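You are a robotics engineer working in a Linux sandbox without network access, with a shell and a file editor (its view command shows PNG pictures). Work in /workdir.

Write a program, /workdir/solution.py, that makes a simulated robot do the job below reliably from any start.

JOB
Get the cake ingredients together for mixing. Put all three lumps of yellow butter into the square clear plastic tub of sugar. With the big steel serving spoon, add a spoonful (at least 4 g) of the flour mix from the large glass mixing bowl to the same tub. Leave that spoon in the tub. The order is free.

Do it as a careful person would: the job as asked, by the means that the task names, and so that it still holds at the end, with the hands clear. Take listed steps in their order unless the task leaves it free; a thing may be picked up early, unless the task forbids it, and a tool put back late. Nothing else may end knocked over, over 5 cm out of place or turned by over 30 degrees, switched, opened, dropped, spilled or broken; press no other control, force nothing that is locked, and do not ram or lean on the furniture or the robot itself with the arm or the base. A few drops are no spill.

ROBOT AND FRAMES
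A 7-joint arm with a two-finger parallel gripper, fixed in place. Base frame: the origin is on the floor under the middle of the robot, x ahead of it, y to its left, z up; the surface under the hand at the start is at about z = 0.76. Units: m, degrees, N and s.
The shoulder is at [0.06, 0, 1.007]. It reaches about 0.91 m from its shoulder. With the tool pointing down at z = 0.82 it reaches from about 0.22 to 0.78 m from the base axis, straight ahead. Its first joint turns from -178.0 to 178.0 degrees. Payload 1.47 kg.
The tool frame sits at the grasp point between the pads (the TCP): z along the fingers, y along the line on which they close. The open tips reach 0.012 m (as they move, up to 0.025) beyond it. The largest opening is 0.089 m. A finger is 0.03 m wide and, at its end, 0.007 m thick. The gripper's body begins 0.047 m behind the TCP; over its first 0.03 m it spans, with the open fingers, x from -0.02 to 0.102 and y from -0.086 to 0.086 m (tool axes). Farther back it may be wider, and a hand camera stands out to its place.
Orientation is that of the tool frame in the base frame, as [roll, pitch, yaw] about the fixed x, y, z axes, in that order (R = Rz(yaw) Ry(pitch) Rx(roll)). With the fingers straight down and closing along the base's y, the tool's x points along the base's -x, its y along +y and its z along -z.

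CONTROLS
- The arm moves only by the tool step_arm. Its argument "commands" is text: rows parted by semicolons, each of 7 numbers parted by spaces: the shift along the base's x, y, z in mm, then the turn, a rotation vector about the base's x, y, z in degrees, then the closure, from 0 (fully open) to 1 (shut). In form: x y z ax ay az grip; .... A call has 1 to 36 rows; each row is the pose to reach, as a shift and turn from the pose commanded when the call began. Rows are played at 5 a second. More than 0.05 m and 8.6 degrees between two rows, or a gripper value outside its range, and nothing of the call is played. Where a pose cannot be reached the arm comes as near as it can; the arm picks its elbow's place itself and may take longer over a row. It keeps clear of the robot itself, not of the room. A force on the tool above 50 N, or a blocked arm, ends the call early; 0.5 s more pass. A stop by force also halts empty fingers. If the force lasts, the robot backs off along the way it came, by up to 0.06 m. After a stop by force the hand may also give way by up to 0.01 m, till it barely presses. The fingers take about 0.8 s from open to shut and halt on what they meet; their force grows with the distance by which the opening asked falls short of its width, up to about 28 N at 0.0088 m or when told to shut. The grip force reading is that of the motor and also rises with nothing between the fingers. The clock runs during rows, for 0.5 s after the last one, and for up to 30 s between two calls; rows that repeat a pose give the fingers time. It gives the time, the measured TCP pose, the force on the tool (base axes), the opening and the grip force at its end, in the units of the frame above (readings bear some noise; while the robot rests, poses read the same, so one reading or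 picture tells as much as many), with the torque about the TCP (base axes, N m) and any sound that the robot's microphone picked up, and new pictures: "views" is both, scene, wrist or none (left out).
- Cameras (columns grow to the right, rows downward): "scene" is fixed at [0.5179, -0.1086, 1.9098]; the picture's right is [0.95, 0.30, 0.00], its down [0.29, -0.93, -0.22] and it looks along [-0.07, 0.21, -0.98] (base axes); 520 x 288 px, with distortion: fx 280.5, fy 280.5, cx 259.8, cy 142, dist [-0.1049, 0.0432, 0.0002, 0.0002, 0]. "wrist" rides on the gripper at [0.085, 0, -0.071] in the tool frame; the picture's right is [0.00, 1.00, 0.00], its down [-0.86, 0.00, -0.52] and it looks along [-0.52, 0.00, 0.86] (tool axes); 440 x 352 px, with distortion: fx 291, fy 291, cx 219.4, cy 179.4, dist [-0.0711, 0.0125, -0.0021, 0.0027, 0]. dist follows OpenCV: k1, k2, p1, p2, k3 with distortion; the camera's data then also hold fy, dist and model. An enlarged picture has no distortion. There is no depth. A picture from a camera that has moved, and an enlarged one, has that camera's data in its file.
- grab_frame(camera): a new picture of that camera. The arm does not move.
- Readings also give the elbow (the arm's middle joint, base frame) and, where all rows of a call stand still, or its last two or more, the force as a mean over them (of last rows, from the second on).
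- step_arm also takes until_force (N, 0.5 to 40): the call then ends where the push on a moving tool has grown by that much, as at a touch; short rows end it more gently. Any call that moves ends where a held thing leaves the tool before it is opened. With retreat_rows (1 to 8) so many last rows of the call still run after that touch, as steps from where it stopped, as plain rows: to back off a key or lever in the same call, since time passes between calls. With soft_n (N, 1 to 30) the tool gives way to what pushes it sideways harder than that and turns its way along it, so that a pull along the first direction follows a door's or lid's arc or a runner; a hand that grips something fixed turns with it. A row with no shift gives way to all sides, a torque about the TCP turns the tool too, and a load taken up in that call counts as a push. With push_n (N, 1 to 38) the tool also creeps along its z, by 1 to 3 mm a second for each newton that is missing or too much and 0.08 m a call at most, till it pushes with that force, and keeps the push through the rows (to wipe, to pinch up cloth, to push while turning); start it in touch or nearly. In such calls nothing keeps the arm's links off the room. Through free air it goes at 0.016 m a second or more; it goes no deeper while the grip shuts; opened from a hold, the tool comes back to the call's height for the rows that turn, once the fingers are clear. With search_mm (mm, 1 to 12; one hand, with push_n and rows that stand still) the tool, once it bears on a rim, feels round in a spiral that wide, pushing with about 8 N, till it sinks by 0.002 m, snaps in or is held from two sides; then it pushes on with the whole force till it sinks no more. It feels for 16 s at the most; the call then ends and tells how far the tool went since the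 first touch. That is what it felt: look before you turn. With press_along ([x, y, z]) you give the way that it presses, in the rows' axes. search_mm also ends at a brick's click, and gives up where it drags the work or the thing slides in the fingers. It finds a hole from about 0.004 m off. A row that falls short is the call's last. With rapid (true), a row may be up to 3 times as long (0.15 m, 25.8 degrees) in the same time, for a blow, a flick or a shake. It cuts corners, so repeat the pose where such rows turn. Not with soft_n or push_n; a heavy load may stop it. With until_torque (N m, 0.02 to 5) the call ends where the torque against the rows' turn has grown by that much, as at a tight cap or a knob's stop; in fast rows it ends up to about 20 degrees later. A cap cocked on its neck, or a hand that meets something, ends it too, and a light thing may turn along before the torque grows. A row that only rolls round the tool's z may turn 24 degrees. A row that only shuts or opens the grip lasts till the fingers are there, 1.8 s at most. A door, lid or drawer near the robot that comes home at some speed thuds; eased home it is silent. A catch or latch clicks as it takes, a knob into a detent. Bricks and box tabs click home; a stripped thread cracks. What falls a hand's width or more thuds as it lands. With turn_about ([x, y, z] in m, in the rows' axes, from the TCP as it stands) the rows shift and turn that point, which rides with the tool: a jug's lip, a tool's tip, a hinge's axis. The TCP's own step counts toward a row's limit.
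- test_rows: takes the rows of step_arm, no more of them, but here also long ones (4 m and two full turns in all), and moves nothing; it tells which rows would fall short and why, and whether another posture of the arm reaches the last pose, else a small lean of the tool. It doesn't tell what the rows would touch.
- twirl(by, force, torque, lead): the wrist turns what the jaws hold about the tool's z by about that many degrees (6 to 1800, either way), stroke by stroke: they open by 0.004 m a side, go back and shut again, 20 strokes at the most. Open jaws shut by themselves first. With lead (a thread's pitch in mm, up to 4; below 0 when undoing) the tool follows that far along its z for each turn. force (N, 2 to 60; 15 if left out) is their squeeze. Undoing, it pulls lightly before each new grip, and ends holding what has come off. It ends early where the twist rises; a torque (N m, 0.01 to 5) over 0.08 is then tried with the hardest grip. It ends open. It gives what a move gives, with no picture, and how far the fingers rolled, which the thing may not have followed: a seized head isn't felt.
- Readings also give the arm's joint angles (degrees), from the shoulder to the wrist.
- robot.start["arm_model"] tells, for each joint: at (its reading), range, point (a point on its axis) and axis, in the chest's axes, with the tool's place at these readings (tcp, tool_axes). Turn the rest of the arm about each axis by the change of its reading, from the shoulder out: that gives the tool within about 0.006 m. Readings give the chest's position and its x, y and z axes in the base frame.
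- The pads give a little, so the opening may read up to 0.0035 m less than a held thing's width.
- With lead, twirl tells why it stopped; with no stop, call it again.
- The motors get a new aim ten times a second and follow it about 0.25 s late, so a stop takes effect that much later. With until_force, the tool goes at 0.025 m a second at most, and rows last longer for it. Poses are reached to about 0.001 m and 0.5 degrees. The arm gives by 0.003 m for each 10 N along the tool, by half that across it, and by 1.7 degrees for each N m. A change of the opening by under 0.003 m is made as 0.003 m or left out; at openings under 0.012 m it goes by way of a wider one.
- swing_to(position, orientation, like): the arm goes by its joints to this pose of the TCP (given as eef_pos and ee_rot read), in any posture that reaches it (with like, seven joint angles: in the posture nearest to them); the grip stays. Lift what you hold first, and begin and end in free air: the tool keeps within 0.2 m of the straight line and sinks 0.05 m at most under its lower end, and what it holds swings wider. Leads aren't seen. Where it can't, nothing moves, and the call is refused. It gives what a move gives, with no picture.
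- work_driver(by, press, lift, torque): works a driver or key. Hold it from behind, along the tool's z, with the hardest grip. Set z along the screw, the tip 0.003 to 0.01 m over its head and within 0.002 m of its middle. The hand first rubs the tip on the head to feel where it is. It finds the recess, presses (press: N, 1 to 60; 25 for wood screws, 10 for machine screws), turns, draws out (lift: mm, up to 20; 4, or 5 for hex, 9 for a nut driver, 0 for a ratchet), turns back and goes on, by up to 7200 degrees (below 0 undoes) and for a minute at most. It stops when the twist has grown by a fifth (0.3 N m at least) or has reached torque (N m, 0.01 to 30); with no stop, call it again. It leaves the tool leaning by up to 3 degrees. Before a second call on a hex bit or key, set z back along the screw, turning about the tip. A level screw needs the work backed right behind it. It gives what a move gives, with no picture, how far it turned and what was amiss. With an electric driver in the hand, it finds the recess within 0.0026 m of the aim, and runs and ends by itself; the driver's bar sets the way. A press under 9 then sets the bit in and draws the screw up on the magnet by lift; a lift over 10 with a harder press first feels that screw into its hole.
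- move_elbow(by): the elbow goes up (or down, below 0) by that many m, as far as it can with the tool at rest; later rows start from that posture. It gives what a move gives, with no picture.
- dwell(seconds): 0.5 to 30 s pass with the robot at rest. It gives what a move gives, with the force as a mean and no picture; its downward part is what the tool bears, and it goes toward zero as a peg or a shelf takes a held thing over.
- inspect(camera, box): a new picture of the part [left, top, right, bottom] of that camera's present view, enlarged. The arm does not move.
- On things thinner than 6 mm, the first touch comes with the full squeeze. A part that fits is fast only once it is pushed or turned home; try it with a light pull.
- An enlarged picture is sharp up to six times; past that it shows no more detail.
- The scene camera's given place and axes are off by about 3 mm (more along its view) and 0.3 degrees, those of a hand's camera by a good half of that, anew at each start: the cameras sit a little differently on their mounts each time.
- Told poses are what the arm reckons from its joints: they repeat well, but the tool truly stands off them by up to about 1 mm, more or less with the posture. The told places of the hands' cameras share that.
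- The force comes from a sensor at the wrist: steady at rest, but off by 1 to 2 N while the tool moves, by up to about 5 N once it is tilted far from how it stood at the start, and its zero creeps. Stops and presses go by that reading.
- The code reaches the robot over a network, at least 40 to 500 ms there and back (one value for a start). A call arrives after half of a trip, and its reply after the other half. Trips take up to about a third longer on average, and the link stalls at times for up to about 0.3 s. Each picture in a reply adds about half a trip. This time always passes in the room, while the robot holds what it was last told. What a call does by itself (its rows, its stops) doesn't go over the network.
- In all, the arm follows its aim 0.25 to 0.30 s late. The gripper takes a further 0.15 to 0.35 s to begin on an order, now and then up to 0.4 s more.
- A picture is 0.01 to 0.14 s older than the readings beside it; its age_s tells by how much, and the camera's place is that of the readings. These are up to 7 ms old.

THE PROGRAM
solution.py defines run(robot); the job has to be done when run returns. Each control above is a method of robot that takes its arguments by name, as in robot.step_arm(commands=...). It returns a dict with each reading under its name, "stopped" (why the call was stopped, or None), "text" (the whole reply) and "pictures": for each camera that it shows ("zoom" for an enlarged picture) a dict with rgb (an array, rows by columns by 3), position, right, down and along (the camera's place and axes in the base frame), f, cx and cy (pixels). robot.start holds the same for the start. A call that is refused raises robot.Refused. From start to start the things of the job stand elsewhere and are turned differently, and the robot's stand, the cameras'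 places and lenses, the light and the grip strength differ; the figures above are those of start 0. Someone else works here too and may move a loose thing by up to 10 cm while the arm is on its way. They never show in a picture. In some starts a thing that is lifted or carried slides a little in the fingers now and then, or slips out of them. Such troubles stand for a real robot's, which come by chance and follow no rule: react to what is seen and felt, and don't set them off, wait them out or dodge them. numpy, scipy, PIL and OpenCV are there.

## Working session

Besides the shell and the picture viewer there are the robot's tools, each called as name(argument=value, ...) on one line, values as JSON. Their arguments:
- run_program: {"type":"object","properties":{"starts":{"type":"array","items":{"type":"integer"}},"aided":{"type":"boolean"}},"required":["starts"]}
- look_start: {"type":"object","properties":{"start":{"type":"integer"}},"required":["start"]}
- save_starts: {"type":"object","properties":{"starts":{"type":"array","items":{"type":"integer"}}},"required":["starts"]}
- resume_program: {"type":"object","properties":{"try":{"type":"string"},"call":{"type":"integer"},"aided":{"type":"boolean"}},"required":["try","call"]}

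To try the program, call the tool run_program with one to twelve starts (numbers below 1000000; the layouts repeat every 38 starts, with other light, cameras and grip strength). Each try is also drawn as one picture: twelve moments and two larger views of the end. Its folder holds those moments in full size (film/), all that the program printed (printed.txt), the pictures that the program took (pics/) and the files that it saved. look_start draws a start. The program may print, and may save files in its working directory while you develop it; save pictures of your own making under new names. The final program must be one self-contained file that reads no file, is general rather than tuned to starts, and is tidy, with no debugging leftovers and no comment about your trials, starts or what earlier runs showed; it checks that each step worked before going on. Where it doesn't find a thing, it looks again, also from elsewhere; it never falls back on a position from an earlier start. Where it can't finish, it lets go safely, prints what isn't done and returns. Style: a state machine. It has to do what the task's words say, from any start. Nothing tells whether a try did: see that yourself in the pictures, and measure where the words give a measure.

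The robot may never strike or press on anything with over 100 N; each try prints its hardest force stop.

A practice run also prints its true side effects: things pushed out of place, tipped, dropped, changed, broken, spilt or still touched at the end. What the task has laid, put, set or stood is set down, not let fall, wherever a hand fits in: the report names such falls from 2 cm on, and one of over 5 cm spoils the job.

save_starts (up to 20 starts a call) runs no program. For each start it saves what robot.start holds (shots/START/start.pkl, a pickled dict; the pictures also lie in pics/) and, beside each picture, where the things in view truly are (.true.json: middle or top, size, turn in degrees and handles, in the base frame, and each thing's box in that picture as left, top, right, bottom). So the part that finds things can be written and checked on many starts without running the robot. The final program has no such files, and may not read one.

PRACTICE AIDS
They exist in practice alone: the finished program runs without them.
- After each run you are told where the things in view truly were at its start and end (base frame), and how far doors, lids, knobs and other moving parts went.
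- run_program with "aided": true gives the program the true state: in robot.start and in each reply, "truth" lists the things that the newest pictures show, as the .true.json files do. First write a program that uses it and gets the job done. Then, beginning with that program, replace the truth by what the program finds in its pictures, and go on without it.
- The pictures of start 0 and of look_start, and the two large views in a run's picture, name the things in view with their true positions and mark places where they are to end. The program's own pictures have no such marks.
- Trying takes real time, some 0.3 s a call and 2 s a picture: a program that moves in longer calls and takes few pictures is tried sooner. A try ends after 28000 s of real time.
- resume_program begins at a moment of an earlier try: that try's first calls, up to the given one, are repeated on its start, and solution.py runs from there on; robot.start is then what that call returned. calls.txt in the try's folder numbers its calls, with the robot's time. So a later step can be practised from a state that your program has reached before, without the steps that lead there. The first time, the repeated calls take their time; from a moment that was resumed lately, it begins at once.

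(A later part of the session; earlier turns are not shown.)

run_program(starts=[96,97,98,99,100,101,102,103,104,105,106,107], aided=true)

```text
start 96: the program ran to its end; ended at 265 s after 141 calls; force stops 0; side effects: none; picture: runs/024_start96/film.png
truly, at the start (base frame, m): butter piece middle [0.283, 0.268, 0.784], turned 93.0 degrees; clear plastic tub middle [0.478, 0.186, 0.831], turned -76.0 degrees; butter piece middle [0.422, 0.44, 0.789], turned 33.0 degrees; butter piece middle [0.65, 0.421, 0.782], turned -106.0 degrees; steel serving spoon middle [0.702, -0.01, 0.833], turned -173.0 degrees; large glass mixing bowl middle [0.654, -0.017, 0.813], turned -90.0 degrees
truly, at the end (base frame, m): butter piece middle [0.456, 0.188, 0.793], turned 58.0 degrees; clear plastic tub middle [0.479, 0.186, 0.831], turned -76.0 degrees; butter piece middle [0.508, 0.207, 0.806], turned 23.0 degrees; butter piece middle [0.479, 0.158, 0.81], turned -118.0 degrees; steel serving spoon middle [0.514, 0.165, 0.879], turned 148.0 degrees; large glass mixing bowl middle [0.654, -0.017, 0.813], turned -90.0 degrees; salt mill plunger middle [0.718, 0.4, 0.878], slid to -0.0 (shut 0.0, open 0.016); baking powder lid middle [0.794, 0.052, 0.857], turned -105.0 degrees; steel salt mill middle [0.718, 0.4, 0.812], turned -90.0 degrees
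truly, parts that move: salt mill plunger slides from 0 (shut) to 16 (open) mm: -0 at the start, -0 to -0 on the way, -0 at the end
Done: the butter, a spoonful of flour and the spoon are in the tub.

start 97: the program ran to its end; ended at 262 s after 130 calls; force stops 0; side effects: none; picture: runs/024_start97/film.png
truly, at the start (base frame, m): butter piece middle [0.37, 0.245, 0.784], turned -41.0 degrees; clear plastic tub middle [0.534, 0.093, 0.831], turned 81.0 degrees; butter piece middle [0.622, 0.308, 0.789], turned -146.0 degrees; butter piece middle [0.601, 0.215, 0.782], turned -129.0 degrees; steel serving spoon middle [0.752, -0.11, 0.833], turned -173.0 degrees; large glass mixing bowl middle [0.704, -0.117, 0.813], turned -90.0 degrees
truly, at the end (base frame, m): butter piece middle [0.55, 0.08, 0.795], turned -68.0 degrees; clear plastic tub middle [0.533, 0.094, 0.831], turned 81.0 degrees; butter piece middle [0.553, 0.112, 0.826], turned -36.0 degrees; butter piece middle [0.512, 0.12, 0.795], turned 79.0 degrees; steel serving spoon middle [0.559, 0.112, 0.866], turned -144.0 degrees; large glass mixing bowl middle [0.704, -0.117, 0.813], turned -90.0 degrees; salt mill plunger middle [0.768, 0.301, 0.878], slid to -0.0 (shut 0.0, open 0.016); baking powder lid middle [0.844, -0.048, 0.857], turned -105.0 degrees; steel salt mill middle [0.768, 0.301, 0.812], turned -90.0 degrees
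truly, parts that move: salt mill plunger slides from 0 (shut) to 16 (open) mm: -0 at the start, -0 to -0 on the way, -0 at the end
Done: the butter, a spoonful of flour and the spoon are in the tub.

start 98: the program ran to its end; ended at 260 s after 138 calls; force stops 0; side effects: none; picture: runs/024_start98/film.png
truly, at the start (base frame, m): butter piece middle [0.673, 0.061, 0.784], turned 131.0 degrees; clear plastic tub middle [0.541, -0.009, 0.831], turned -7.0 degrees; butter piece middle [0.277, 0.234, 0.789], turned 139.0 degrees; butter piece middle [0.707, 0.34, 0.782], turned 120.0 degrees; steel serving spoon middle [0.702, -0.26, 0.833], turned -173.0 degrees; large glass mixing bowl middle [0.654, -0.267, 0.813], turned -90.0 degrees
truly, at the end (base frame, m): butter piece middle [0.515, 0.013, 0.795], turned 53.0 degrees; clear plastic tub middle [0.54, -0.009, 0.831], turned -7.0 degrees; butter piece middle [0.564, -0.014, 0.8], turned 141.0 degrees; butter piece middle [0.523, -0.037, 0.796], turned 75.0 degrees; steel serving spoon middle [0.573, 0.017, 0.882], turned -142.0 degrees; large glass mixing bowl middle [0.654, -0.267, 0.813], turned -90.0 degrees; salt mill plunger middle [0.718, 0.151, 0.878], slid to -0.0 (shut 0.0, open 0.016); steel salt mill middle [0.718, 0.151, 0.812], turned -90.0 degrees; baking powder lid middle [0.794, -0.198, 0.857], turned -105.0 degrees; strawberry middle [0.776, 0.06, 0.781], turned 8.0 degrees; strawberry middle [0.797, 0.028, 0.78], turned -134.0 degrees; strawberry middle [0.794, 0.078, 0.784], turned 71.0 degrees; strawberry middle [0.78, 0.104, 0.781], turned 33.0 degrees; strawberry middle [0.817, 0.014, 0.788], turned -168.0 degrees; strawberry middle [0.806, 0.101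, 0.797], turned -40.0 degrees; strawberry middle [0.814, 0.049, 0.784], turned -62.0 degrees
truly, parts that move: salt mill plunger slides from 0 (shut) to 16 (open) mm: -0 at the start, -0 to -0 on the way, -0 at the end
Done: the butter, a spoonful of flour and the spoon are in the tub.

start 99: the program ran to its end; ended at 250 s after 117 calls; force stops 0; side effects: none; picture: runs/024_start99/film.png
truly, at the start (base frame, m): butter piece middle [0.543, 0.556, 0.784], turned -29.0 degrees; clear plastic tub middle [0.584, 0.232, 0.831], turned -60.0 degrees; butter piece middle [0.396, 0.499, 0.789], turned 174.0 degrees; butter piece middle [0.474, 0.513, 0.782], turned 125.0 degrees; steel serving spoon middle [0.702, -0.01, 0.833], turned -173.0 degrees; large glass mixing bowl middle [0.654, -0.017, 0.813], turned -90.0 degrees
truly, at the end (base frame, m): butter piece middle [0.588, 0.269, 0.795], turned -36.0 degrees; clear plastic tub middle [0.585, 0.232, 0.831], turned -60.0 degrees; butter piece middle [0.616, 0.225, 0.802], turned 98.0 degrees; butter piece middle [0.567, 0.209, 0.795], turned 44.0 degrees; steel serving spoon middle [0.618, 0.223, 0.87], turned 164.0 degrees; large glass mixing bowl middle [0.654, -0.017, 0.813], turned -90.0 degrees; salt mill plunger middle [0.718, 0.4, 0.878], slid to -0.0 (shut 0.0, open 0.016); steel salt mill middle [0.718, 0.4, 0.812], turned -90.0 degrees; baking powder lid middle [0.794, 0.052, 0.857], turned -105.0 degrees; strawberry middle [0.776, 0.31, 0.781], turned 8.0 degrees; strawberry middle [0.797, 0.278, 0.78], turned -134.0 degrees; strawberry middle [0.817, 0.264, 0.788], turned -168.0 degrees; strawberry middle [0.794, 0.328, 0.784], turned 71.0 degrees;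 strawberry middle [0.807, 0.351, 0.797], turned -40.0 degrees; strawberry middle [0.827, 0.325, 0.804], turned 44.0 degrees; strawberry middle [0.78, 0.354, 0.781], turned 33.0 degrees
truly, parts that move: salt mill plunger slides from 0 (shut) to 16 (open) mm: -0 at the start, -0 to -0 on the way, -0 at the end
Done: the butter, a spoonful of flour and the spoon are in the tub.

start 100: the program ran to its end; ended at 265 s after 132 calls; force stops 0; side effects: none; picture: runs/024_start100/film.png
truly, at the start (base frame, m): butter piece middle [0.341, 0.056, 0.784], turned -122.0 degrees; clear plastic tub middle [0.595, 0.137, 0.831], turned 166.0 degrees; butter piece middle [0.467, 0.323, 0.789], turned 178.0 degrees; butter piece middle [0.448, 0.14, 0.782], turned 43.0 degrees; steel serving spoon middle [0.702, -0.11, 0.833], turned -173.0 degrees; large glass mixing bowl middle [0.654, -0.117, 0.813], turned -90.0 degrees
truly, at the end (base frame, m): butter piece middle [0.586, 0.128, 0.788], turned -49.0 degrees; clear plastic tub middle [0.595, 0.137, 0.831], turned 166.0 degrees; butter piece middle [0.612, 0.105, 0.821], turned 67.0 degrees; butter piece middle [0.623, 0.161, 0.805], turned -41.0 degrees; steel serving spoon middle [0.611, 0.108, 0.867], turned 119.0 degrees; large glass mixing bowl middle [0.654, -0.117, 0.813], turned -90.0 degrees; salt mill plunger middle [0.718, 0.3, 0.878], slid to -0.0 (shut 0.0, open 0.016); steel salt mill middle [0.718, 0.3, 0.812], turned -90.0 degrees; baking powder lid middle [0.794, -0.048, 0.857], turned -105.0 degrees; strawberry middle [0.776, 0.21, 0.781], turned 8.0 degrees; strawberry middle [0.797, 0.178, 0.78], turned -134.0 degrees; strawberry middle [0.817, 0.164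, 0.788], turned -168.0 degrees; strawberry middle [0.794, 0.228, 0.784], turned 71.0 degrees; strawberry middle [0.807, 0.251, 0.797], turned -40.0 degrees; strawberry middle [0.827, 0.225, 0.804], turned 44.0 degrees; strawberry middle [0.814, 0.199, 0.784], turned -62.0 degrees
truly, parts that move: salt mill plunger slides from 0 (shut) to 16 (open) mm: -0 at the start, -0 to -0 on the way, -0 at the end
Done: the butter, a spoonful of flour and the spoon are in the tub.

start 101: the program ran to its end; ended at 319 s after 141 calls; force stops 0; side effects: none; picture: runs/024_start101/film.png
truly, at the start (base frame, m): butter piece middle [0.462, 0.477, 0.784], turned -105.0 degrees; clear plastic tub middle [0.496, 0.142, 0.831], turned 95.0 degrees; butter piece middle [0.354, 0.315, 0.789], turned 144.0 degrees; butter piece middle [0.632, 0.311, 0.782], turned 132.0 degrees; steel serving spoon middle [0.702, -0.06, 0.833], turned -173.0 degrees; large glass mixing bowl middle [0.654, -0.067, 0.813], turned -90.0 degrees
truly, at the end (base frame, m): butter piece middle [0.526, 0.118, 0.796], turned 75.0 degrees; clear plastic tub middle [0.496, 0.142, 0.831], turned 95.0 degrees; butter piece middle [0.473, 0.127, 0.805], turned -6.0 degrees; butter piece middle [0.506, 0.167, 0.794], turned -154.0 degrees; steel serving spoon middle [0.523, 0.172, 0.877], turned -118.0 degrees; large glass mixing bowl middle [0.654, -0.067, 0.813], turned -90.0 degrees; salt mill plunger middle [0.718, 0.351, 0.878], slid to -0.0 (shut 0.0, open 0.016); baking powder lid middle [0.794, 0.002, 0.857], turned -105.0 degrees; steel salt mill middle [0.718, 0.351, 0.812], turned -90.0 degrees; strawberry middle [0.776, 0.26, 0.781], turned 8.0 degrees
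truly, parts that move: salt mill plunger slides from 0 (shut) to 16 (open) mm: -0 at the start, -0 to -0 on the way, -0 at the end
grip_lump: the lump is not between the fingers
Done: the butter, a spoonful of flour and the spoon are in the tub.

start 102: the program ran to its end; ended at 321 s after 153 calls; force stops 0; side effects: none; picture: runs/024_start102/film.png
truly, at the start (base frame, m): butter piece middle [0.393, 0.075, 0.784], turned -79.0 degrees; clear plastic tub middle [0.597, 0.206, 0.831], turned -175.0 degrees; butter piece middle [0.499, 0.364, 0.789], turned 76.0 degrees; butter piece middle [0.588, 0.524, 0.782], turned 70.0 degrees; steel serving spoon middle [0.702, -0.06, 0.833], turned -173.0 degrees; large glass mixing bowl middle [0.654, -0.067, 0.813], turned -90.0 degrees
truly, at the end (base frame, m): butter piece middle [0.577, 0.177, 0.812], turned -76.0 degrees; clear plastic tub middle [0.598, 0.206, 0.831], turned -175.0 degrees; butter piece middle [0.62, 0.221, 0.806], turned 137.0 degrees; butter piece middle [0.582, 0.196, 0.789], turned 37.0 degrees; steel serving spoon middle [0.621, 0.184, 0.866], turned 137.0 degrees; large glass mixing bowl middle [0.654, -0.067, 0.813], turned -90.0 degrees; salt mill plunger middle [0.718, 0.35, 0.878], slid to -0.0 (shut 0.0, open 0.016); steel salt mill middle [0.718, 0.35, 0.812], turned -90.0 degrees; baking powder lid middle [0.794, 0.002, 0.857], turned -105.0 degrees; strawberry middle [0.776, 0.26, 0.781], turned 8.0 degrees; strawberry middle [0.797, 0.228, 0.78], turned -134.0 degrees; strawberry middle [0.794, 0.278, 0.784], turned 71.0 degrees; strawberry middle [0.807, 0.301, 0.797], turned -40.0 degrees; strawberry middle [0.817, 0.214, 0.788], turned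 -168.0 degrees; strawberry middle [0.78, 0.304, 0.781], turned 33.0 degrees; strawberry middle [0.827, 0.275, 0.804], turned 44.0 degrees
truly, parts that move: salt mill plunger slides from 0 (shut) to 16 (open) mm: -0 at the start, -0 to -0 on the way, -0 at the end; kitchen scale tare button slides from 0 (shut) to 2 (open) mm: -0 at the start, -0 to -0 on the way, -0 at the end
grip_lump: the lump is not between the fingers
Not done. Not known to be in the tub: a spoonful of flour.

start 103: the program ran to its end; ended at 308 s after 146 calls; force stops 0; side effects: none; picture: runs/024_start103/film.png
truly, at the start (base frame, m): butter piece middle [0.552, 0.388, 0.784], turned 87.0 degrees; clear plastic tub middle [0.427, 0.113, 0.831], turned 1.0 degrees; butter piece middle [0.515, 0.445, 0.789], turned 100.0 degrees; butter piece middle [0.429, 0.486, 0.782], turned -180.0 degrees; steel serving spoon middle [0.702, -0.06, 0.833], turned -173.0 degrees; large glass mixing bowl middle [0.654, -0.067, 0.813], turned -90.0 degrees; salt mill plunger middle [0.718, 0.35, 0.878], slid to -0.0 (shut 0.0, open 0.016); steel salt mill middle [0.718, 0.35, 0.812], turned -90.0 degrees
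truly, at the end (base frame, m): butter piece middle [0.45, 0.087, 0.796], turned 95.0 degrees; clear plastic tub middle [0.427, 0.113, 0.831], turned 1.0 degrees; butter piece middle [0.445, 0.131, 0.806], turned 123.0 degrees; butter piece middle [0.402, 0.118, 0.798], turned 128.0 degrees; steel serving spoon middle [0.452, 0.139, 0.871], turned -133.0 degrees; large glass mixing bowl middle [0.654, -0.067, 0.813], turned -90.0 degrees; salt mill plunger middle [0.718, 0.35, 0.878], slid to -0.0 (shut 0.0, open 0.016)
truly, parts that move: salt mill plunger slides from 0 (shut) to 16 (open) mm: -0 at the start, -0 to -0 on the way, -0 at the end
carry_spoon: the flour is no longer on the spoon
carry_spoon: the flour is no longer on the spoon
Done: the butter, a spoonful of flour and the spoon are in the tub.

start 104: the program ran to its end; ended at 410 s after 202 calls; force stops 0; side effects: none; picture: runs/024_start104/film.png
truly, at the start (base frame, m): butter piece middle [0.45, 0.432, 0.784], turned -29.0 degrees; clear plastic tub middle [0.603, 0.242, 0.831], turned -165.0 degrees; butter piece middle [0.545, 0.559, 0.789], turned 76.0 degrees; butter piece middle [0.628, 0.484, 0.782], turned -174.0 degrees; steel serving spoon middle [0.702, -0.01, 0.833], turned -173.0 degrees; large glass mixing bowl middle [0.654, -0.017, 0.813], turned -90.0 degrees
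truly, at the end (base frame, m): butter piece middle [0.62, 0.225, 0.804], turned -173.0 degrees; clear plastic tub middle [0.603, 0.242, 0.831], turned -165.0 degrees; butter piece middle [0.622, 0.263, 0.796], turned 53.0 degrees; butter piece middle [0.576, 0.236, 0.794], turned 109.0 degrees; steel serving spoon middle [0.62, 0.272, 0.871], turned -119.0 degrees; large glass mixing bowl middle [0.654, -0.017, 0.813], turned -90.0 degrees; salt mill plunger middle [0.718, 0.4, 0.878], slid to -0.0 (shut 0.0, open 0.016); steel salt mill middle [0.718, 0.4, 0.812], turned -90.0 degrees; baking powder lid middle [0.794, 0.052, 0.857], turned -105.0 degrees; strawberry middle [0.776, 0.31, 0.781], turned 8.0 degrees; strawberry middle [0.797, 0.278, 0.78], turned -134.0 degrees; strawberry middle [0.794, 0.328, 0.784], turned 71.0 degrees; strawberry middle [0.817, 0.264, 0.788], turned -168.0 degrees; strawberry middle [0.807, 0.351, 0.797], turned -40.0 degrees; strawberry middle [0.827, 0.325, 0.804], turned 44.0 degrees; strawberry middle [0.78, 0.354, 0.781], turned 33.0 degrees
truly, parts that move: salt mill plunger slides from 0 (shut) to 16 (open) mm: -0 at the start, -0 to -0 on the way, -0 at the end; kitchen scale tare button slides from 0 (shut) to 2 (open) mm: -0 at the start, -0 to -0 on the way, -0 at the end
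carry_lump: the held thing slipped out of the fingers
carry_lump: the held thing slipped out of the fingers
carry_lump: the held thing slipped out of the fingers
Done: the butter, a spoonful of flour and the spoon are in the tub.

start 105: the program ran to its end; ended at 284 s after 141 calls; force stops 0; side effects: none; picture: runs/024_start105/film.png
truly, at the start (base frame, m): butter piece middle [0.268, 0.248, 0.784], turned 29.0 degrees; clear plastic tub middle [0.553, 0.233, 0.831], turned 62.0 degrees; butter piece middle [0.509, 0.6, 0.789], turned 172.0 degrees; butter piece middle [0.557, 0.476, 0.782], turned 151.0 degrees; steel serving spoon middle [0.702, -0.01, 0.833], turned -173.0 degrees; large glass mixing bowl middle [0.654, -0.017, 0.813], turned -90.0 degrees
truly, at the end (base frame, m): butter piece middle [0.588, 0.241, 0.82], turned 46.0 degrees; clear plastic tub middle [0.553, 0.233, 0.831], turned 62.0 degrees; butter piece middle [0.538, 0.208, 0.799], turned 61.0 degrees; butter piece middle [0.558, 0.24, 0.794], turned -157.0 degrees; steel serving spoon middle [0.562, 0.202, 0.868], turned 106.0 degrees; large glass mixing bowl middle [0.654, -0.017, 0.813], turned -90.0 degrees; salt mill plunger middle [0.718, 0.4, 0.878], slid to -0.0 (shut 0.0, open 0.016); steel salt mill middle [0.718, 0.4, 0.812], turned -90.0 degrees; baking powder lid middle [0.794, 0.052, 0.857], turned -105.0 degrees; strawberry middle [0.776, 0.31, 0.781], turned 8.0 degrees; strawberry middle [0.797, 0.278, 0.78], turned -134.0 degrees; strawberry middle [0.794, 0.328, 0.784], turned 71.0 degrees; strawberry middle [0.817, 0.264, 0.788], turned -168.0 degrees; strawberry middle [0.78, 0.354, 0.781], turned 33.0 degrees; strawberry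 middle [0.807, 0.351, 0.797], turned -40.0 degrees; strawberry middle [0.814, 0.299, 0.784], turned -62.0 degrees
truly, parts that move: salt mill plunger slides from 0 (shut) to 16 (open) mm: -0 at the start, -0 to -0 on the way, -0 at the end
grip_lump: the arm did not reach its pose (it fell short)
Done: the butter, a spoonful of flour and the spoon are in the tub.

start 106: the program ran to its end; ended at 367 s after 163 calls; force stops 0; side effects: none; picture: runs/024_start106/film.png
truly, at the start (base frame, m): butter piece middle [0.541, 0.214, 0.784], turned 78.0 degrees; clear plastic tub middle [0.49, 0.051, 0.831], turned 60.0 degrees; butter piece middle [0.656, 0.136, 0.789], turned 166.0 degrees; butter piece middle [0.569, 0.456, 0.782], turned 163.0 degrees; steel serving spoon middle [0.752, -0.11, 0.833], turned -173.0 degrees; large glass mixing bowl middle [0.704, -0.117, 0.813], turned -90.0 degrees
truly, at the end (base frame, m): butter piece middle [0.488, 0.064, 0.791], turned 96.0 degrees; clear plastic tub middle [0.49, 0.05, 0.831], turned 61.0 degrees; butter piece middle [0.508, 0.023, 0.798], turned 15.0 degrees; butter piece middle [0.464, 0.039, 0.819], turned 44.0 degrees; steel serving spoon middle [0.499, 0.015, 0.874], turned 105.0 degrees; large glass mixing bowl middle [0.704, -0.117, 0.813], turned -90.0 degrees; baking powder lid middle [0.844, -0.048, 0.857], turned -105.0 degrees
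truly, parts that move: salt mill plunger slides from 0 (shut) to 16 (open) mm: -0 at the start, -0 to -0 on the way, -0 at the end
grip_lump: the held thing slipped out of the fingers
carry_lump: the held thing slipped out of the fingers
Done: the butter, a spoonful of flour and the spoon are in the tub.

start 107: the program ran to its end; ended at 965 s after 419 calls; force stops 0; side effects: something was spilt; picture: runs/024_start107/film.png
truly, at the start (base frame, m): butter piece middle [0.123, 0.603, 0.784], turned 51.0 degrees; clear plastic tub middle [0.345, 0.61, 0.831], turned -29.0 degrees; butter piece middle [0.016, 0.876, 0.789], turned -89.0 degrees; butter piece middle [0.076, 0.556, 0.782], turned -152.0 degrees; steel serving spoon middle [0.539, 0.525, 0.833], turned -128.0 degrees; large glass mixing bowl middle [0.51, 0.486, 0.813], turned -45.0 degrees
truly, at the end (base frame, m): butter piece middle [0.371, 0.592, 0.806], turned 77.0 degrees; clear plastic tub middle [0.345, 0.608, 0.831], turned -28.0 degrees; butter piece middle [0.345, 0.576, 0.796], turned 65.0 degrees; butter piece middle [0.346, 0.63, 0.792], turned -89.0 degrees; steel serving spoon middle [0.377, 0.618, 0.867], turned -169.0 degrees; large glass mixing bowl middle [0.51, 0.486, 0.813], turned -45.0 degrees; salt mill plunger middle [0.259, 0.826, 0.878], slid to -0.0 (shut 0.0, open 0.016); baking powder lid middle [0.56, 0.634, 0.857], turned -60.0 degrees; white baking powder tub middle [0.56, 0.634, 0.81], turned -60.0 degrees; steel salt mill middle [0.259, 0.826, 0.812], turned -45.0 degrees; gold butter wrapper middle [0.493, 0.707, 0.788], turned -67.0 degrees; strawberry middle [0.426, 0.8, 0.788], turned -123.0 degrees; strawberry middle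 [0.364, 0.803, 0.781], turned 53.0 degrees; strawberry middle [0.402, 0.795, 0.78], turned -89.0 degrees; strawberry middle [0.43, 0.84, 0.804], turned -63.0 degrees; strawberry middle [0.399, 0.823, 0.784], turned -17.0 degrees
truly, parts that move: salt mill plunger slides from 0 (shut) to 16 (open) mm: -0 at the start, -0 to -0 on the way, -0 at the end
carry_lump: the held thing slipped out of the fingers
release_lump: the held thing slipped out of the fingers
size_up_lump: no way was found to grip the lump
size_up_lump: no way was found to grip the lump
size_up_lump: no way was found to grip the lump
size_up_lump: no way was found to grip the lump
size_up_lump: no way was found to grip the lump
carry_lump: the held thing slipped out of the fingers
grip_lump: the held thing slipped out of the fingers
grip_lump: the held thing slipped out of the fingers
grip_lump: the held thing slipped out of the fingers
carry_lump: the held thing slipped out of the fingers
release_lump: the held thing slipped out of the fingers
Not done. Not known to be in the tub: 1 of the lumps of butter.
```

```bash
cd /workdir; ls; ls runs | tail -15; wc -l src/*.py; cat src/f_job.py
```

```text
__pycache__
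build.sh
dev.py
devsrc
exp1.py
exp2.py
exp3.py
exp4.py
exp5.py
exp6.py
lib.py
log.txt
montage.py
pics
runs
shots
solution.py
src
start0
tmp
023_start17
023_start31
023_start5
024_start100
024_start101
024_start102
024_start103
024_start104
024_start105
024_start106
024_start107
024_start96
024_start97
024_start98
024_start99
  298 src/a_base.py
  223 src/b_arm.py
  139 src/c_view.py
  255 src/d_find.py
  180 src/e_plan.py
  369 src/f_job.py
 1464 total
# ---------------------------------------------------------------- the job


class Job:
    """The state machine. Each state is a method that does one step, checks it and returns the next state."""

    MOST_TROUBLES = 16
    MOST_REFILLS = 3

    def __init__(self, robot):
        self.robot = robot
        self.arm = Arm(robot)
        self.model = self.arm.model
        self.scene = View(robot.start["pictures"]["scene"])
        self.work = self.model.azimuth(self.scene.at_level(self.scene.size / 2, TABLE))
        self.tub = self.bowl = self.spoon = self.lump = self.target = self.grip = None
        self.held = None  # points on the lump in the fingers, in tool axes
        self.hold = None  # how the spoon sits in the fingers
        self.butter = np.zeros((0, 3))
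        self.false_lumps = []
        self.troubles = self.refills = self.lumps_in = self.lumps_lost = 0
        self.flour_in = self.spoon_in = False

    def run(self):
        state = self.survey
        while state:
            try:
                state = state()
            except (Trouble, self.robot.Refused) as trouble:
                print(f"{state.__name__}: {trouble}")
                self.troubles += 1
                if self.troubles < self.MOST_TROUBLES:
                    state = self.recover
                else:
                    state = self.give_up if self.troubles == self.MOST_TROUBLES else None
        self.report()

    def report(self):
        undone = [f"{LUMPS - self.lumps_in} of the lumps of butter"] * (self.lumps_in < LUMPS)
        undone += ["a spoonful of flour"] * (not self.flour_in) + ["the spoon"] * (not self.spoon_in)
        if undone:
            print(f"Not done. Not known to be in the tub: {', '.join(undone)}.")
        else:
            print("Done: the butter, a spoonful of flour and the spoon are in the tub.")

    # -------- looking round

    @property
    def wants_lump(self):
        return self.held is None and self.hold is None and self.lumps_in + self.lumps_lost < LUMPS

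    def park(self, side):
        """Take the hand so far round from the work, out of the scene camera's way."""
        azimuth = float(np.clip(self.work + side * (1 if self.work > -30 else -1), -130, 110))
        place = at_height(self.model.shoulder + 0.42 * toward(azimuth), TABLE + 0.34)
        self.arm.travel(Pose(place, azimuth, 10), TRAVEL + 0.04)
        self.arm.raise_elbow()

    def take_stock(self, camera):
        """Note where a new picture shows the tub, the bowl and the next lump; returns the next state, if it is clear."""
        view = self.arm.look(camera)
        if camera == "scene":
            self.scene = view
        lumps, tubs, bowls = likely_places(
            view, lambda place: camera == "scene" and self.model.hidden(self.arm.angles, view.eye, place))

        def closer(places, radius):
            views = (self.arm.enlarge(camera, view, place, radius) if camera == "scene" else view for place in places)
            return ((place, near) for place, near in zip(places, views) if near is not None)

        for place, near in closer(([self.tub.centre] if self.tub else []) + tubs[:5], 0.15):
            if tub := find_tub(near, place, 0.11):
                self.tub, self.butter = tub, butter_in(near, tub)
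                break
        for place, near in closer(bowls[:5] if self.bowl is None else [], 0.18):
            bowl, score = find_bowl(near, place, 0.06)
            if score + find_spoon(near, bowl)[1] > 0.9:
                self.bowl = bowl
                break
        lumps = [place for place in lumps if (self.tub is None or self.tub.outside_wall(place) > 0.015)
                 and all(level_gap(place, other) > 0.03 for other in self.false_lumps)]
        for place, near in closer(lumps[:5] if self.wants_lump and self.target is None else [], 0.07):
            if any(level_gap(one.centre, place) < 0.03 for one in find_lumps(near)):
                self.target = place
                break
        return self.next_step()

    def next_step(self):
        if self.tub is None:
            return None
        if self.held is not None:
            return self.carry_lump
        if self.wants_lump:
            return None if self.target is None else self.size_up_lump
        return None if self.bowl is None else self.size_up_spoon

    def survey(self):
        """With the arm aside, look over the table with the scene camera."""
        self.target = None
        self.park(-80)
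        return self.take_stock("scene") or self.search

    def search(self):
        """Look again with the arm on the other side, then with the wrist camera from all over the table."""
        self.park(80)
        if state := self.take_stock("scene"):
            return state
        for radius, turns in ((0.72, (60, 30, 0, -30, -60)), (0.42, (-50, 0, 50))):
            for turn in turns:
                place = at_height(self.model.shoulder + radius * toward(self.work + turn), TABLE)
                self.arm.travel(plan_overlook(self.model, place, 0.45), TRAVEL + 0.08)
                if state := self.take_stock("wrist"):
                    return state
        if self.tub and self.wants_lump:
            print("search: no more butter is to be seen on the table")
            self.lumps_lost = LUMPS - self.lumps_in
            return self.survey
        print(f"search: the {'bowl with the spoon' if self.tub else 'tub'} is not to be seen")
        return self.give_up

    # -------- the butter

    def size_up_lump(self):
        """Look at the lump from above and choose the grip."""
        self.arm.ask_gap(OPENING)
        self.arm.travel(plan_overlook(self.model, self.target, 0.32))
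        self.arm.raise_elbow()
        view = self.arm.look("wrist")
        self.tub = find_tub(view, self.tub.centre, 0.02) or self.tub
        near = [one for one in find_lumps(view)
                if level_gap(one.centre, self.target) < 0.13 and self.tub.outside_wall(one.centre) > 0.01]
        if not near:
            self.false_lumps.append(self.target)
            raise Trouble("no lump lies where one was expected")
        self.lump = min(near, key=lambda one: level_gap(one.centre, self.target)).lump()
        self.target = self.lump.centre
        self.grip = plan_lump_grip(self.model, self.lump, [self.scene, view], self.tub, self.bowl)
        return self.grip_lump

    def grip_lump(self):
        """Lower the open jaws round the lump, see that it is between them, and close them gently."""
        pose, width = self.grip
        self.arm.ask_gap(width + JAW_ROOM)
        self.arm.travel(pose.shifted(0.055 * UP))
        if not self.arm.feel(pose, 3.0):
            raise Trouble("the fingers met something on their way round the lump")
        if not shows_butter(self.arm.look("wrist"), self.lump):
            raise Trouble("the lump is not between the fingers")
        self.arm.close_gently(width + 0.005)
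        self.held = pose.to_tool(self.lump.surface())
        self.arm.move(pose.shifted(0.008 * UP), speed=0.03)
        return self.carry_lump

    def keep_lump(self):
        """Make sure that the lump is still in the fingers, and take up any slack."""
        if self.arm.squeeze < 0.8:
            raise Trouble("the lump has left the fingers")
        if self.arm.squeeze < 0.75 * FIRM:
            self.arm.set_gap(self.arm.asked - Arm.LEAST_STEP)

    def release_pose(self):
        heading = plan_heading(self.model, SpoonHold(8.0), self.bowl, self.tub, self.butter)
        return plan_release(self.model, self.tub, self.held, self.arm.gap, self.butter, heading)

    def carry_lump(self):
        """Bring the lump over the tub and find the tub from close by."""
        self.keep_lump()
        release = self.release_pose()
        self.arm.travel(replace(release, p=at_height(release.p, TRAVEL)))
        self.keep_lump()
        self.tub = find_tub(self.arm.look("wrist"), self.tub.centre, 0.12)
        return self.release_lump if self.tub else self.survey

    def release_lump(self):
        """Lower the lump into the tub as far as the hand fits, let go, and see that it lies there."""
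        release = self.release_pose()
        self.arm.travel(replace(release, p=at_height(release.p, TUB_RIM + 0.05)), TUB_RIM + 0.06)
        self.arm.feel(release, 2.5)
        if self.arm.pose.to_base(self.held)[:, 2].min() > TUB_RIM - 0.012:
            raise Trouble("the lump met something before it was in the tub")
        self.arm.set_gap(self.arm.gap + RELEASE_ROOM)
        self.held = None
        self.arm.move(replace(release, p=at_height(self.arm.pose.p, TRAVEL)), speed=0.08)
        if not len(butter_in(self.arm.look("wrist"), self.tub)):
            raise Trouble("no butter shows in the tub")
        self.lumps_in += 1
        return self.survey

    # -------- the flour and the spoon

    def size_up_spoon(self):
        """Look down on the bowl and find the spoon in it."""
        self.arm.ask_gap(OPENING)
        for distance, inward in ((0.3, -0.02), (0.36, 0.04)):
            self.arm.travel(plan_overlook(self.model, self.bowl - inward * toward(self.model.azimuth(self.bowl)), distance))
            self.arm.raise_elbow()
            view = self.arm.look("wrist")
            bowl, rim_score = find_bowl(view, self.bowl, 0.12)
            self.spoon, score = find_spoon(view, bowl)
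            if rim_score > 0.25 and score > 0.42:
                self.bowl = bowl
                return self.grip_spoon
        self.bowl = None
        raise Trouble("the spoon is not to be seen in the bowl")

    def grip_spoon(self):
        """Take the handle by its edges, near the spoon's middle."""
        hold, pose = plan_spoon_grip(self.model, self.spoon)
        self.arm.ask_gap(SPOON_GAP)
        self.arm.travel(pose.backed(0.05))
        if not self.arm.feel(pose, 3.0):
            raise Trouble("the fingers met something on their way round the handle")
        self.arm.set_gap(0.0)
        self.hold = hold
        self.keep_spoon()
        return self.scoop

    def keep_spoon(self):
        if not 0.004 < self.arm.gap < 0.018:
            raise Trouble("the handle is not in the fingers")

    def shows_flour(self, view):
        """Whether a wrist picture shows flour on the spoon; if so, note how the spoon sits in the fingers now."""
        self.keep_spoon()
        hold = find_load(view, Pose.of(*self.arm.measured()))
        self.hold = hold or self.hold
        return hold is not None

    def well_filled(self):
        return self.shows_flour(self.arm.look("wrist")) and self.hold.spoon(self.arm.pose).tilt < SPILLING

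    def scoop(self):
        """Draw the buried head up through the flour, so that it comes out heaped."""
        self.arm.move(*plan_dig(self.model, self.hold, self.arm.pose), speed=0.025, turn_rate=12)
        return self.level_spoon if self.well_filled() else self.refill

    def level_spoon(self):
        """Over the bowl, let loose flour drop off, turn the spoon the way that it will pour, and level it."""
        hold = self.hold
        heading = plan_heading(self.model, hold, self.bowl, self.tub, self.butter)
        if heading is None:
            return self.refill
        carry = plan_carry(self.model, hold, over_bowl(self.model, self.bowl), self.tub, heading)
        settle = max(SETTLE, *(hold.spoon(pose).tilt + 5 for pose in carry))
        turn = plan_turn(self.model, hold, self.arm.pose, self.bowl, heading, settle)
        self.arm.move(*turn, carry[0], speed=0.08, turn_rate=30)
        if not self.well_filled():
            return self.refill
        return self.level_spoon if self.hold.pitch > hold.pitch + 4 else self.carry_spoon

    def carry_spoon(self):
        """Carry the spoon straight to the tub, and look at both from there."""
        spoon = self.hold.spoon(self.arm.pose)
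        self.arm.move(*plan_carry(self.model, self.hold, spoon.point(Spoon.HEAD), self.tub, spoon.heading), speed=0.13)
        view = self.arm.look("wrist")
        if not self.shows_flour(view):
            raise Trouble("the flour is no longer on the spoon")
        outline = self.hold.outline()
        screens = [self.arm.pose.to_base(points) for points in (finger_points(self.arm.gap), outline[outline[:, 0] > 0])]
        tub = find_tub(view, self.tub.centre, 0.12, screens)
        if tub is None:
            raise Trouble("the tub is not under the spoon")
        self.tub = tub
        return self.pour

    def pour(self):
        """Tip the flour off within the tub, and once more if it clings."""
        spoon = self.hold.spoon(self.arm.pose)
        heading = self.tub.corner_near(spoon.heading)
        above = plan_carry(self.model, self.hold, spoon.point(Spoon.HEAD), self.tub, heading)[-1]
        tipping = plan_pour(self.model, self.hold, self.tub, heading)
        for poses, turn_rate in (([above, *tipping], 18), (tipping[-2:], 40)):
            self.arm.move(*poses, speed=0.04, turn_rate=turn_rate)
            self.arm.rest(1.0)
            self.keep_spoon()
            self.flour_in = find_load(self.arm.look("wrist"), self.arm.pose) is None
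            if self.flour_in:
                break
        return self.leave_spoon

    def let_go_of_spoon(self):
        self.arm.set_gap(SPOON_GAP)
        self.spoon, self.hold = self.hold.spoon(self.arm.pose), None
        self.arm.move(self.arm.pose.backed(0.03).shifted(0.02 * UP), speed=0.06)
        self.arm.rise(0.09)

    def put_spoon_back(self, heading):
        """Push the spoon deep into the flour, with its handle this way, and lean it on the bowl's rim."""
        above, deep, leaning = plan_plunge(self.model, self.hold, self.bowl, heading)
        turn = plan_turn(self.model, self.hold, self.arm.pose, self.bowl, heading)
        self.arm.move(*turn, above, speed=0.08, turn_rate=30)
        if not self.arm.feel(deep, 4.0):
            self.arm.rise(0.01)
            self.arm.feel(replace(leaning, p=at_height(leaning.p, self.arm.pose.p[2] - 0.01)), 4.0)
        self.arm.feel(leaning, 4.0)
        self.let_go_of_spoon()

    def refill(self):
        """Stand the spoon in a fresh part of the flour, to take it anew."""
        self.refills += 1
        if self.refills > self.MOST_REFILLS:
            print("refill: no spoonful of flour could be brought to the tub")
            return self.give_up
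        azimuth = self.model.azimuth(self.bowl)
        away = -np.sign(wrap(bearing(self.tub.centre - self.bowl) - azimuth))
        self.put_spoon_back(azimuth + away * (80 if self.refills % 2 else 10))
        return self.size_up_spoon

    def leave_spoon(self):
        """Stand the spoon's tip on what is in the tub, lean the handle toward the rim and let go."""
        rest = plan_spoon_rest(self.model, self.tub, self.hold, self.arm.pose.heading)
        self.arm.move(rest.shifted(0.065 * UP), speed=0.04, turn_rate=18)
        self.arm.feel(rest, 1.5)
        self.arm.feel(plan_spoon_lean(self.tub, self.hold, self.arm.pose), 1.5)
        self.let_go_of_spoon()
        return self.check

    def check(self):
        """With the hand clear, see that the spoon has stayed in the tub."""
        self.arm.ask_gap(OPENING)
        for distance, sideways in ((0.32, 0.0), (0.36, 0.06), (0.36, -0.06)):
            place = self.tub.spot(self.model.azimuth(self.tub.centre) + 90, sideways, TUB_RIM)
            self.arm.travel(plan_overlook(self.model, place, distance), TRAVEL + 0.08)
            self.spoon_in = shows_handle(self.arm.look("wrist"), self.tub, self.spoon.heading)
            if self.spoon_in:
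                break
        return None

    # -------- when a step has failed

    def recover(self):
        """Go on from what the fingers hold now."""
        self.arm.rest(1.0)
        if self.hold is not None and self.arm.gap > 0.004:
            if self.flour_in:
                return self.leave_spoon
            if self.hold.spoon(self.arm.pose).point(Spoon.TIP)[2] < TUB_RIM + 0.01:
                self.arm.rise(0.07)
            self.arm.move(*plan_turn(self.model, self.hold, self.arm.pose, self.bowl, self.arm.pose.heading), speed=0.1)
            self.take_stock("scene")
            return self.level_spoon
        if self.held is not None and self.arm.squeeze > 0.8:
            return self.carry_lump
        if self.held is not None and self.tub and self.tub.outside_wall(self.arm.pose.p) < -0.01:
            self.lumps_lost += 1
        self.held = self.hold = None
        self.arm.set_gap(max(self.arm.gap + RELEASE_ROOM, SPOON_GAP))
        if self.arm.pose.p[2] < TRAVEL:
            self.arm.rise(0.07)
        return self.survey

    def give_up(self):
        """Put back whatever is held, and take the hand clear."""
        if self.held is not None:
            self.arm.travel(self.grip[0].shifted(0.055 * UP))
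            self.arm.feel(self.grip[0], 2.5)
        elif self.hold is not None:
            self.put_spoon_back(self.model.azimuth(self.bowl))
        self.arm.set_gap(max(self.arm.gap + RELEASE_ROOM, SPOON_GAP))
        self.held = self.hold = None
        self.arm.rise(0.07)
        self.park(-80)
        return None


def run(robot):
    Job(robot).run()
```

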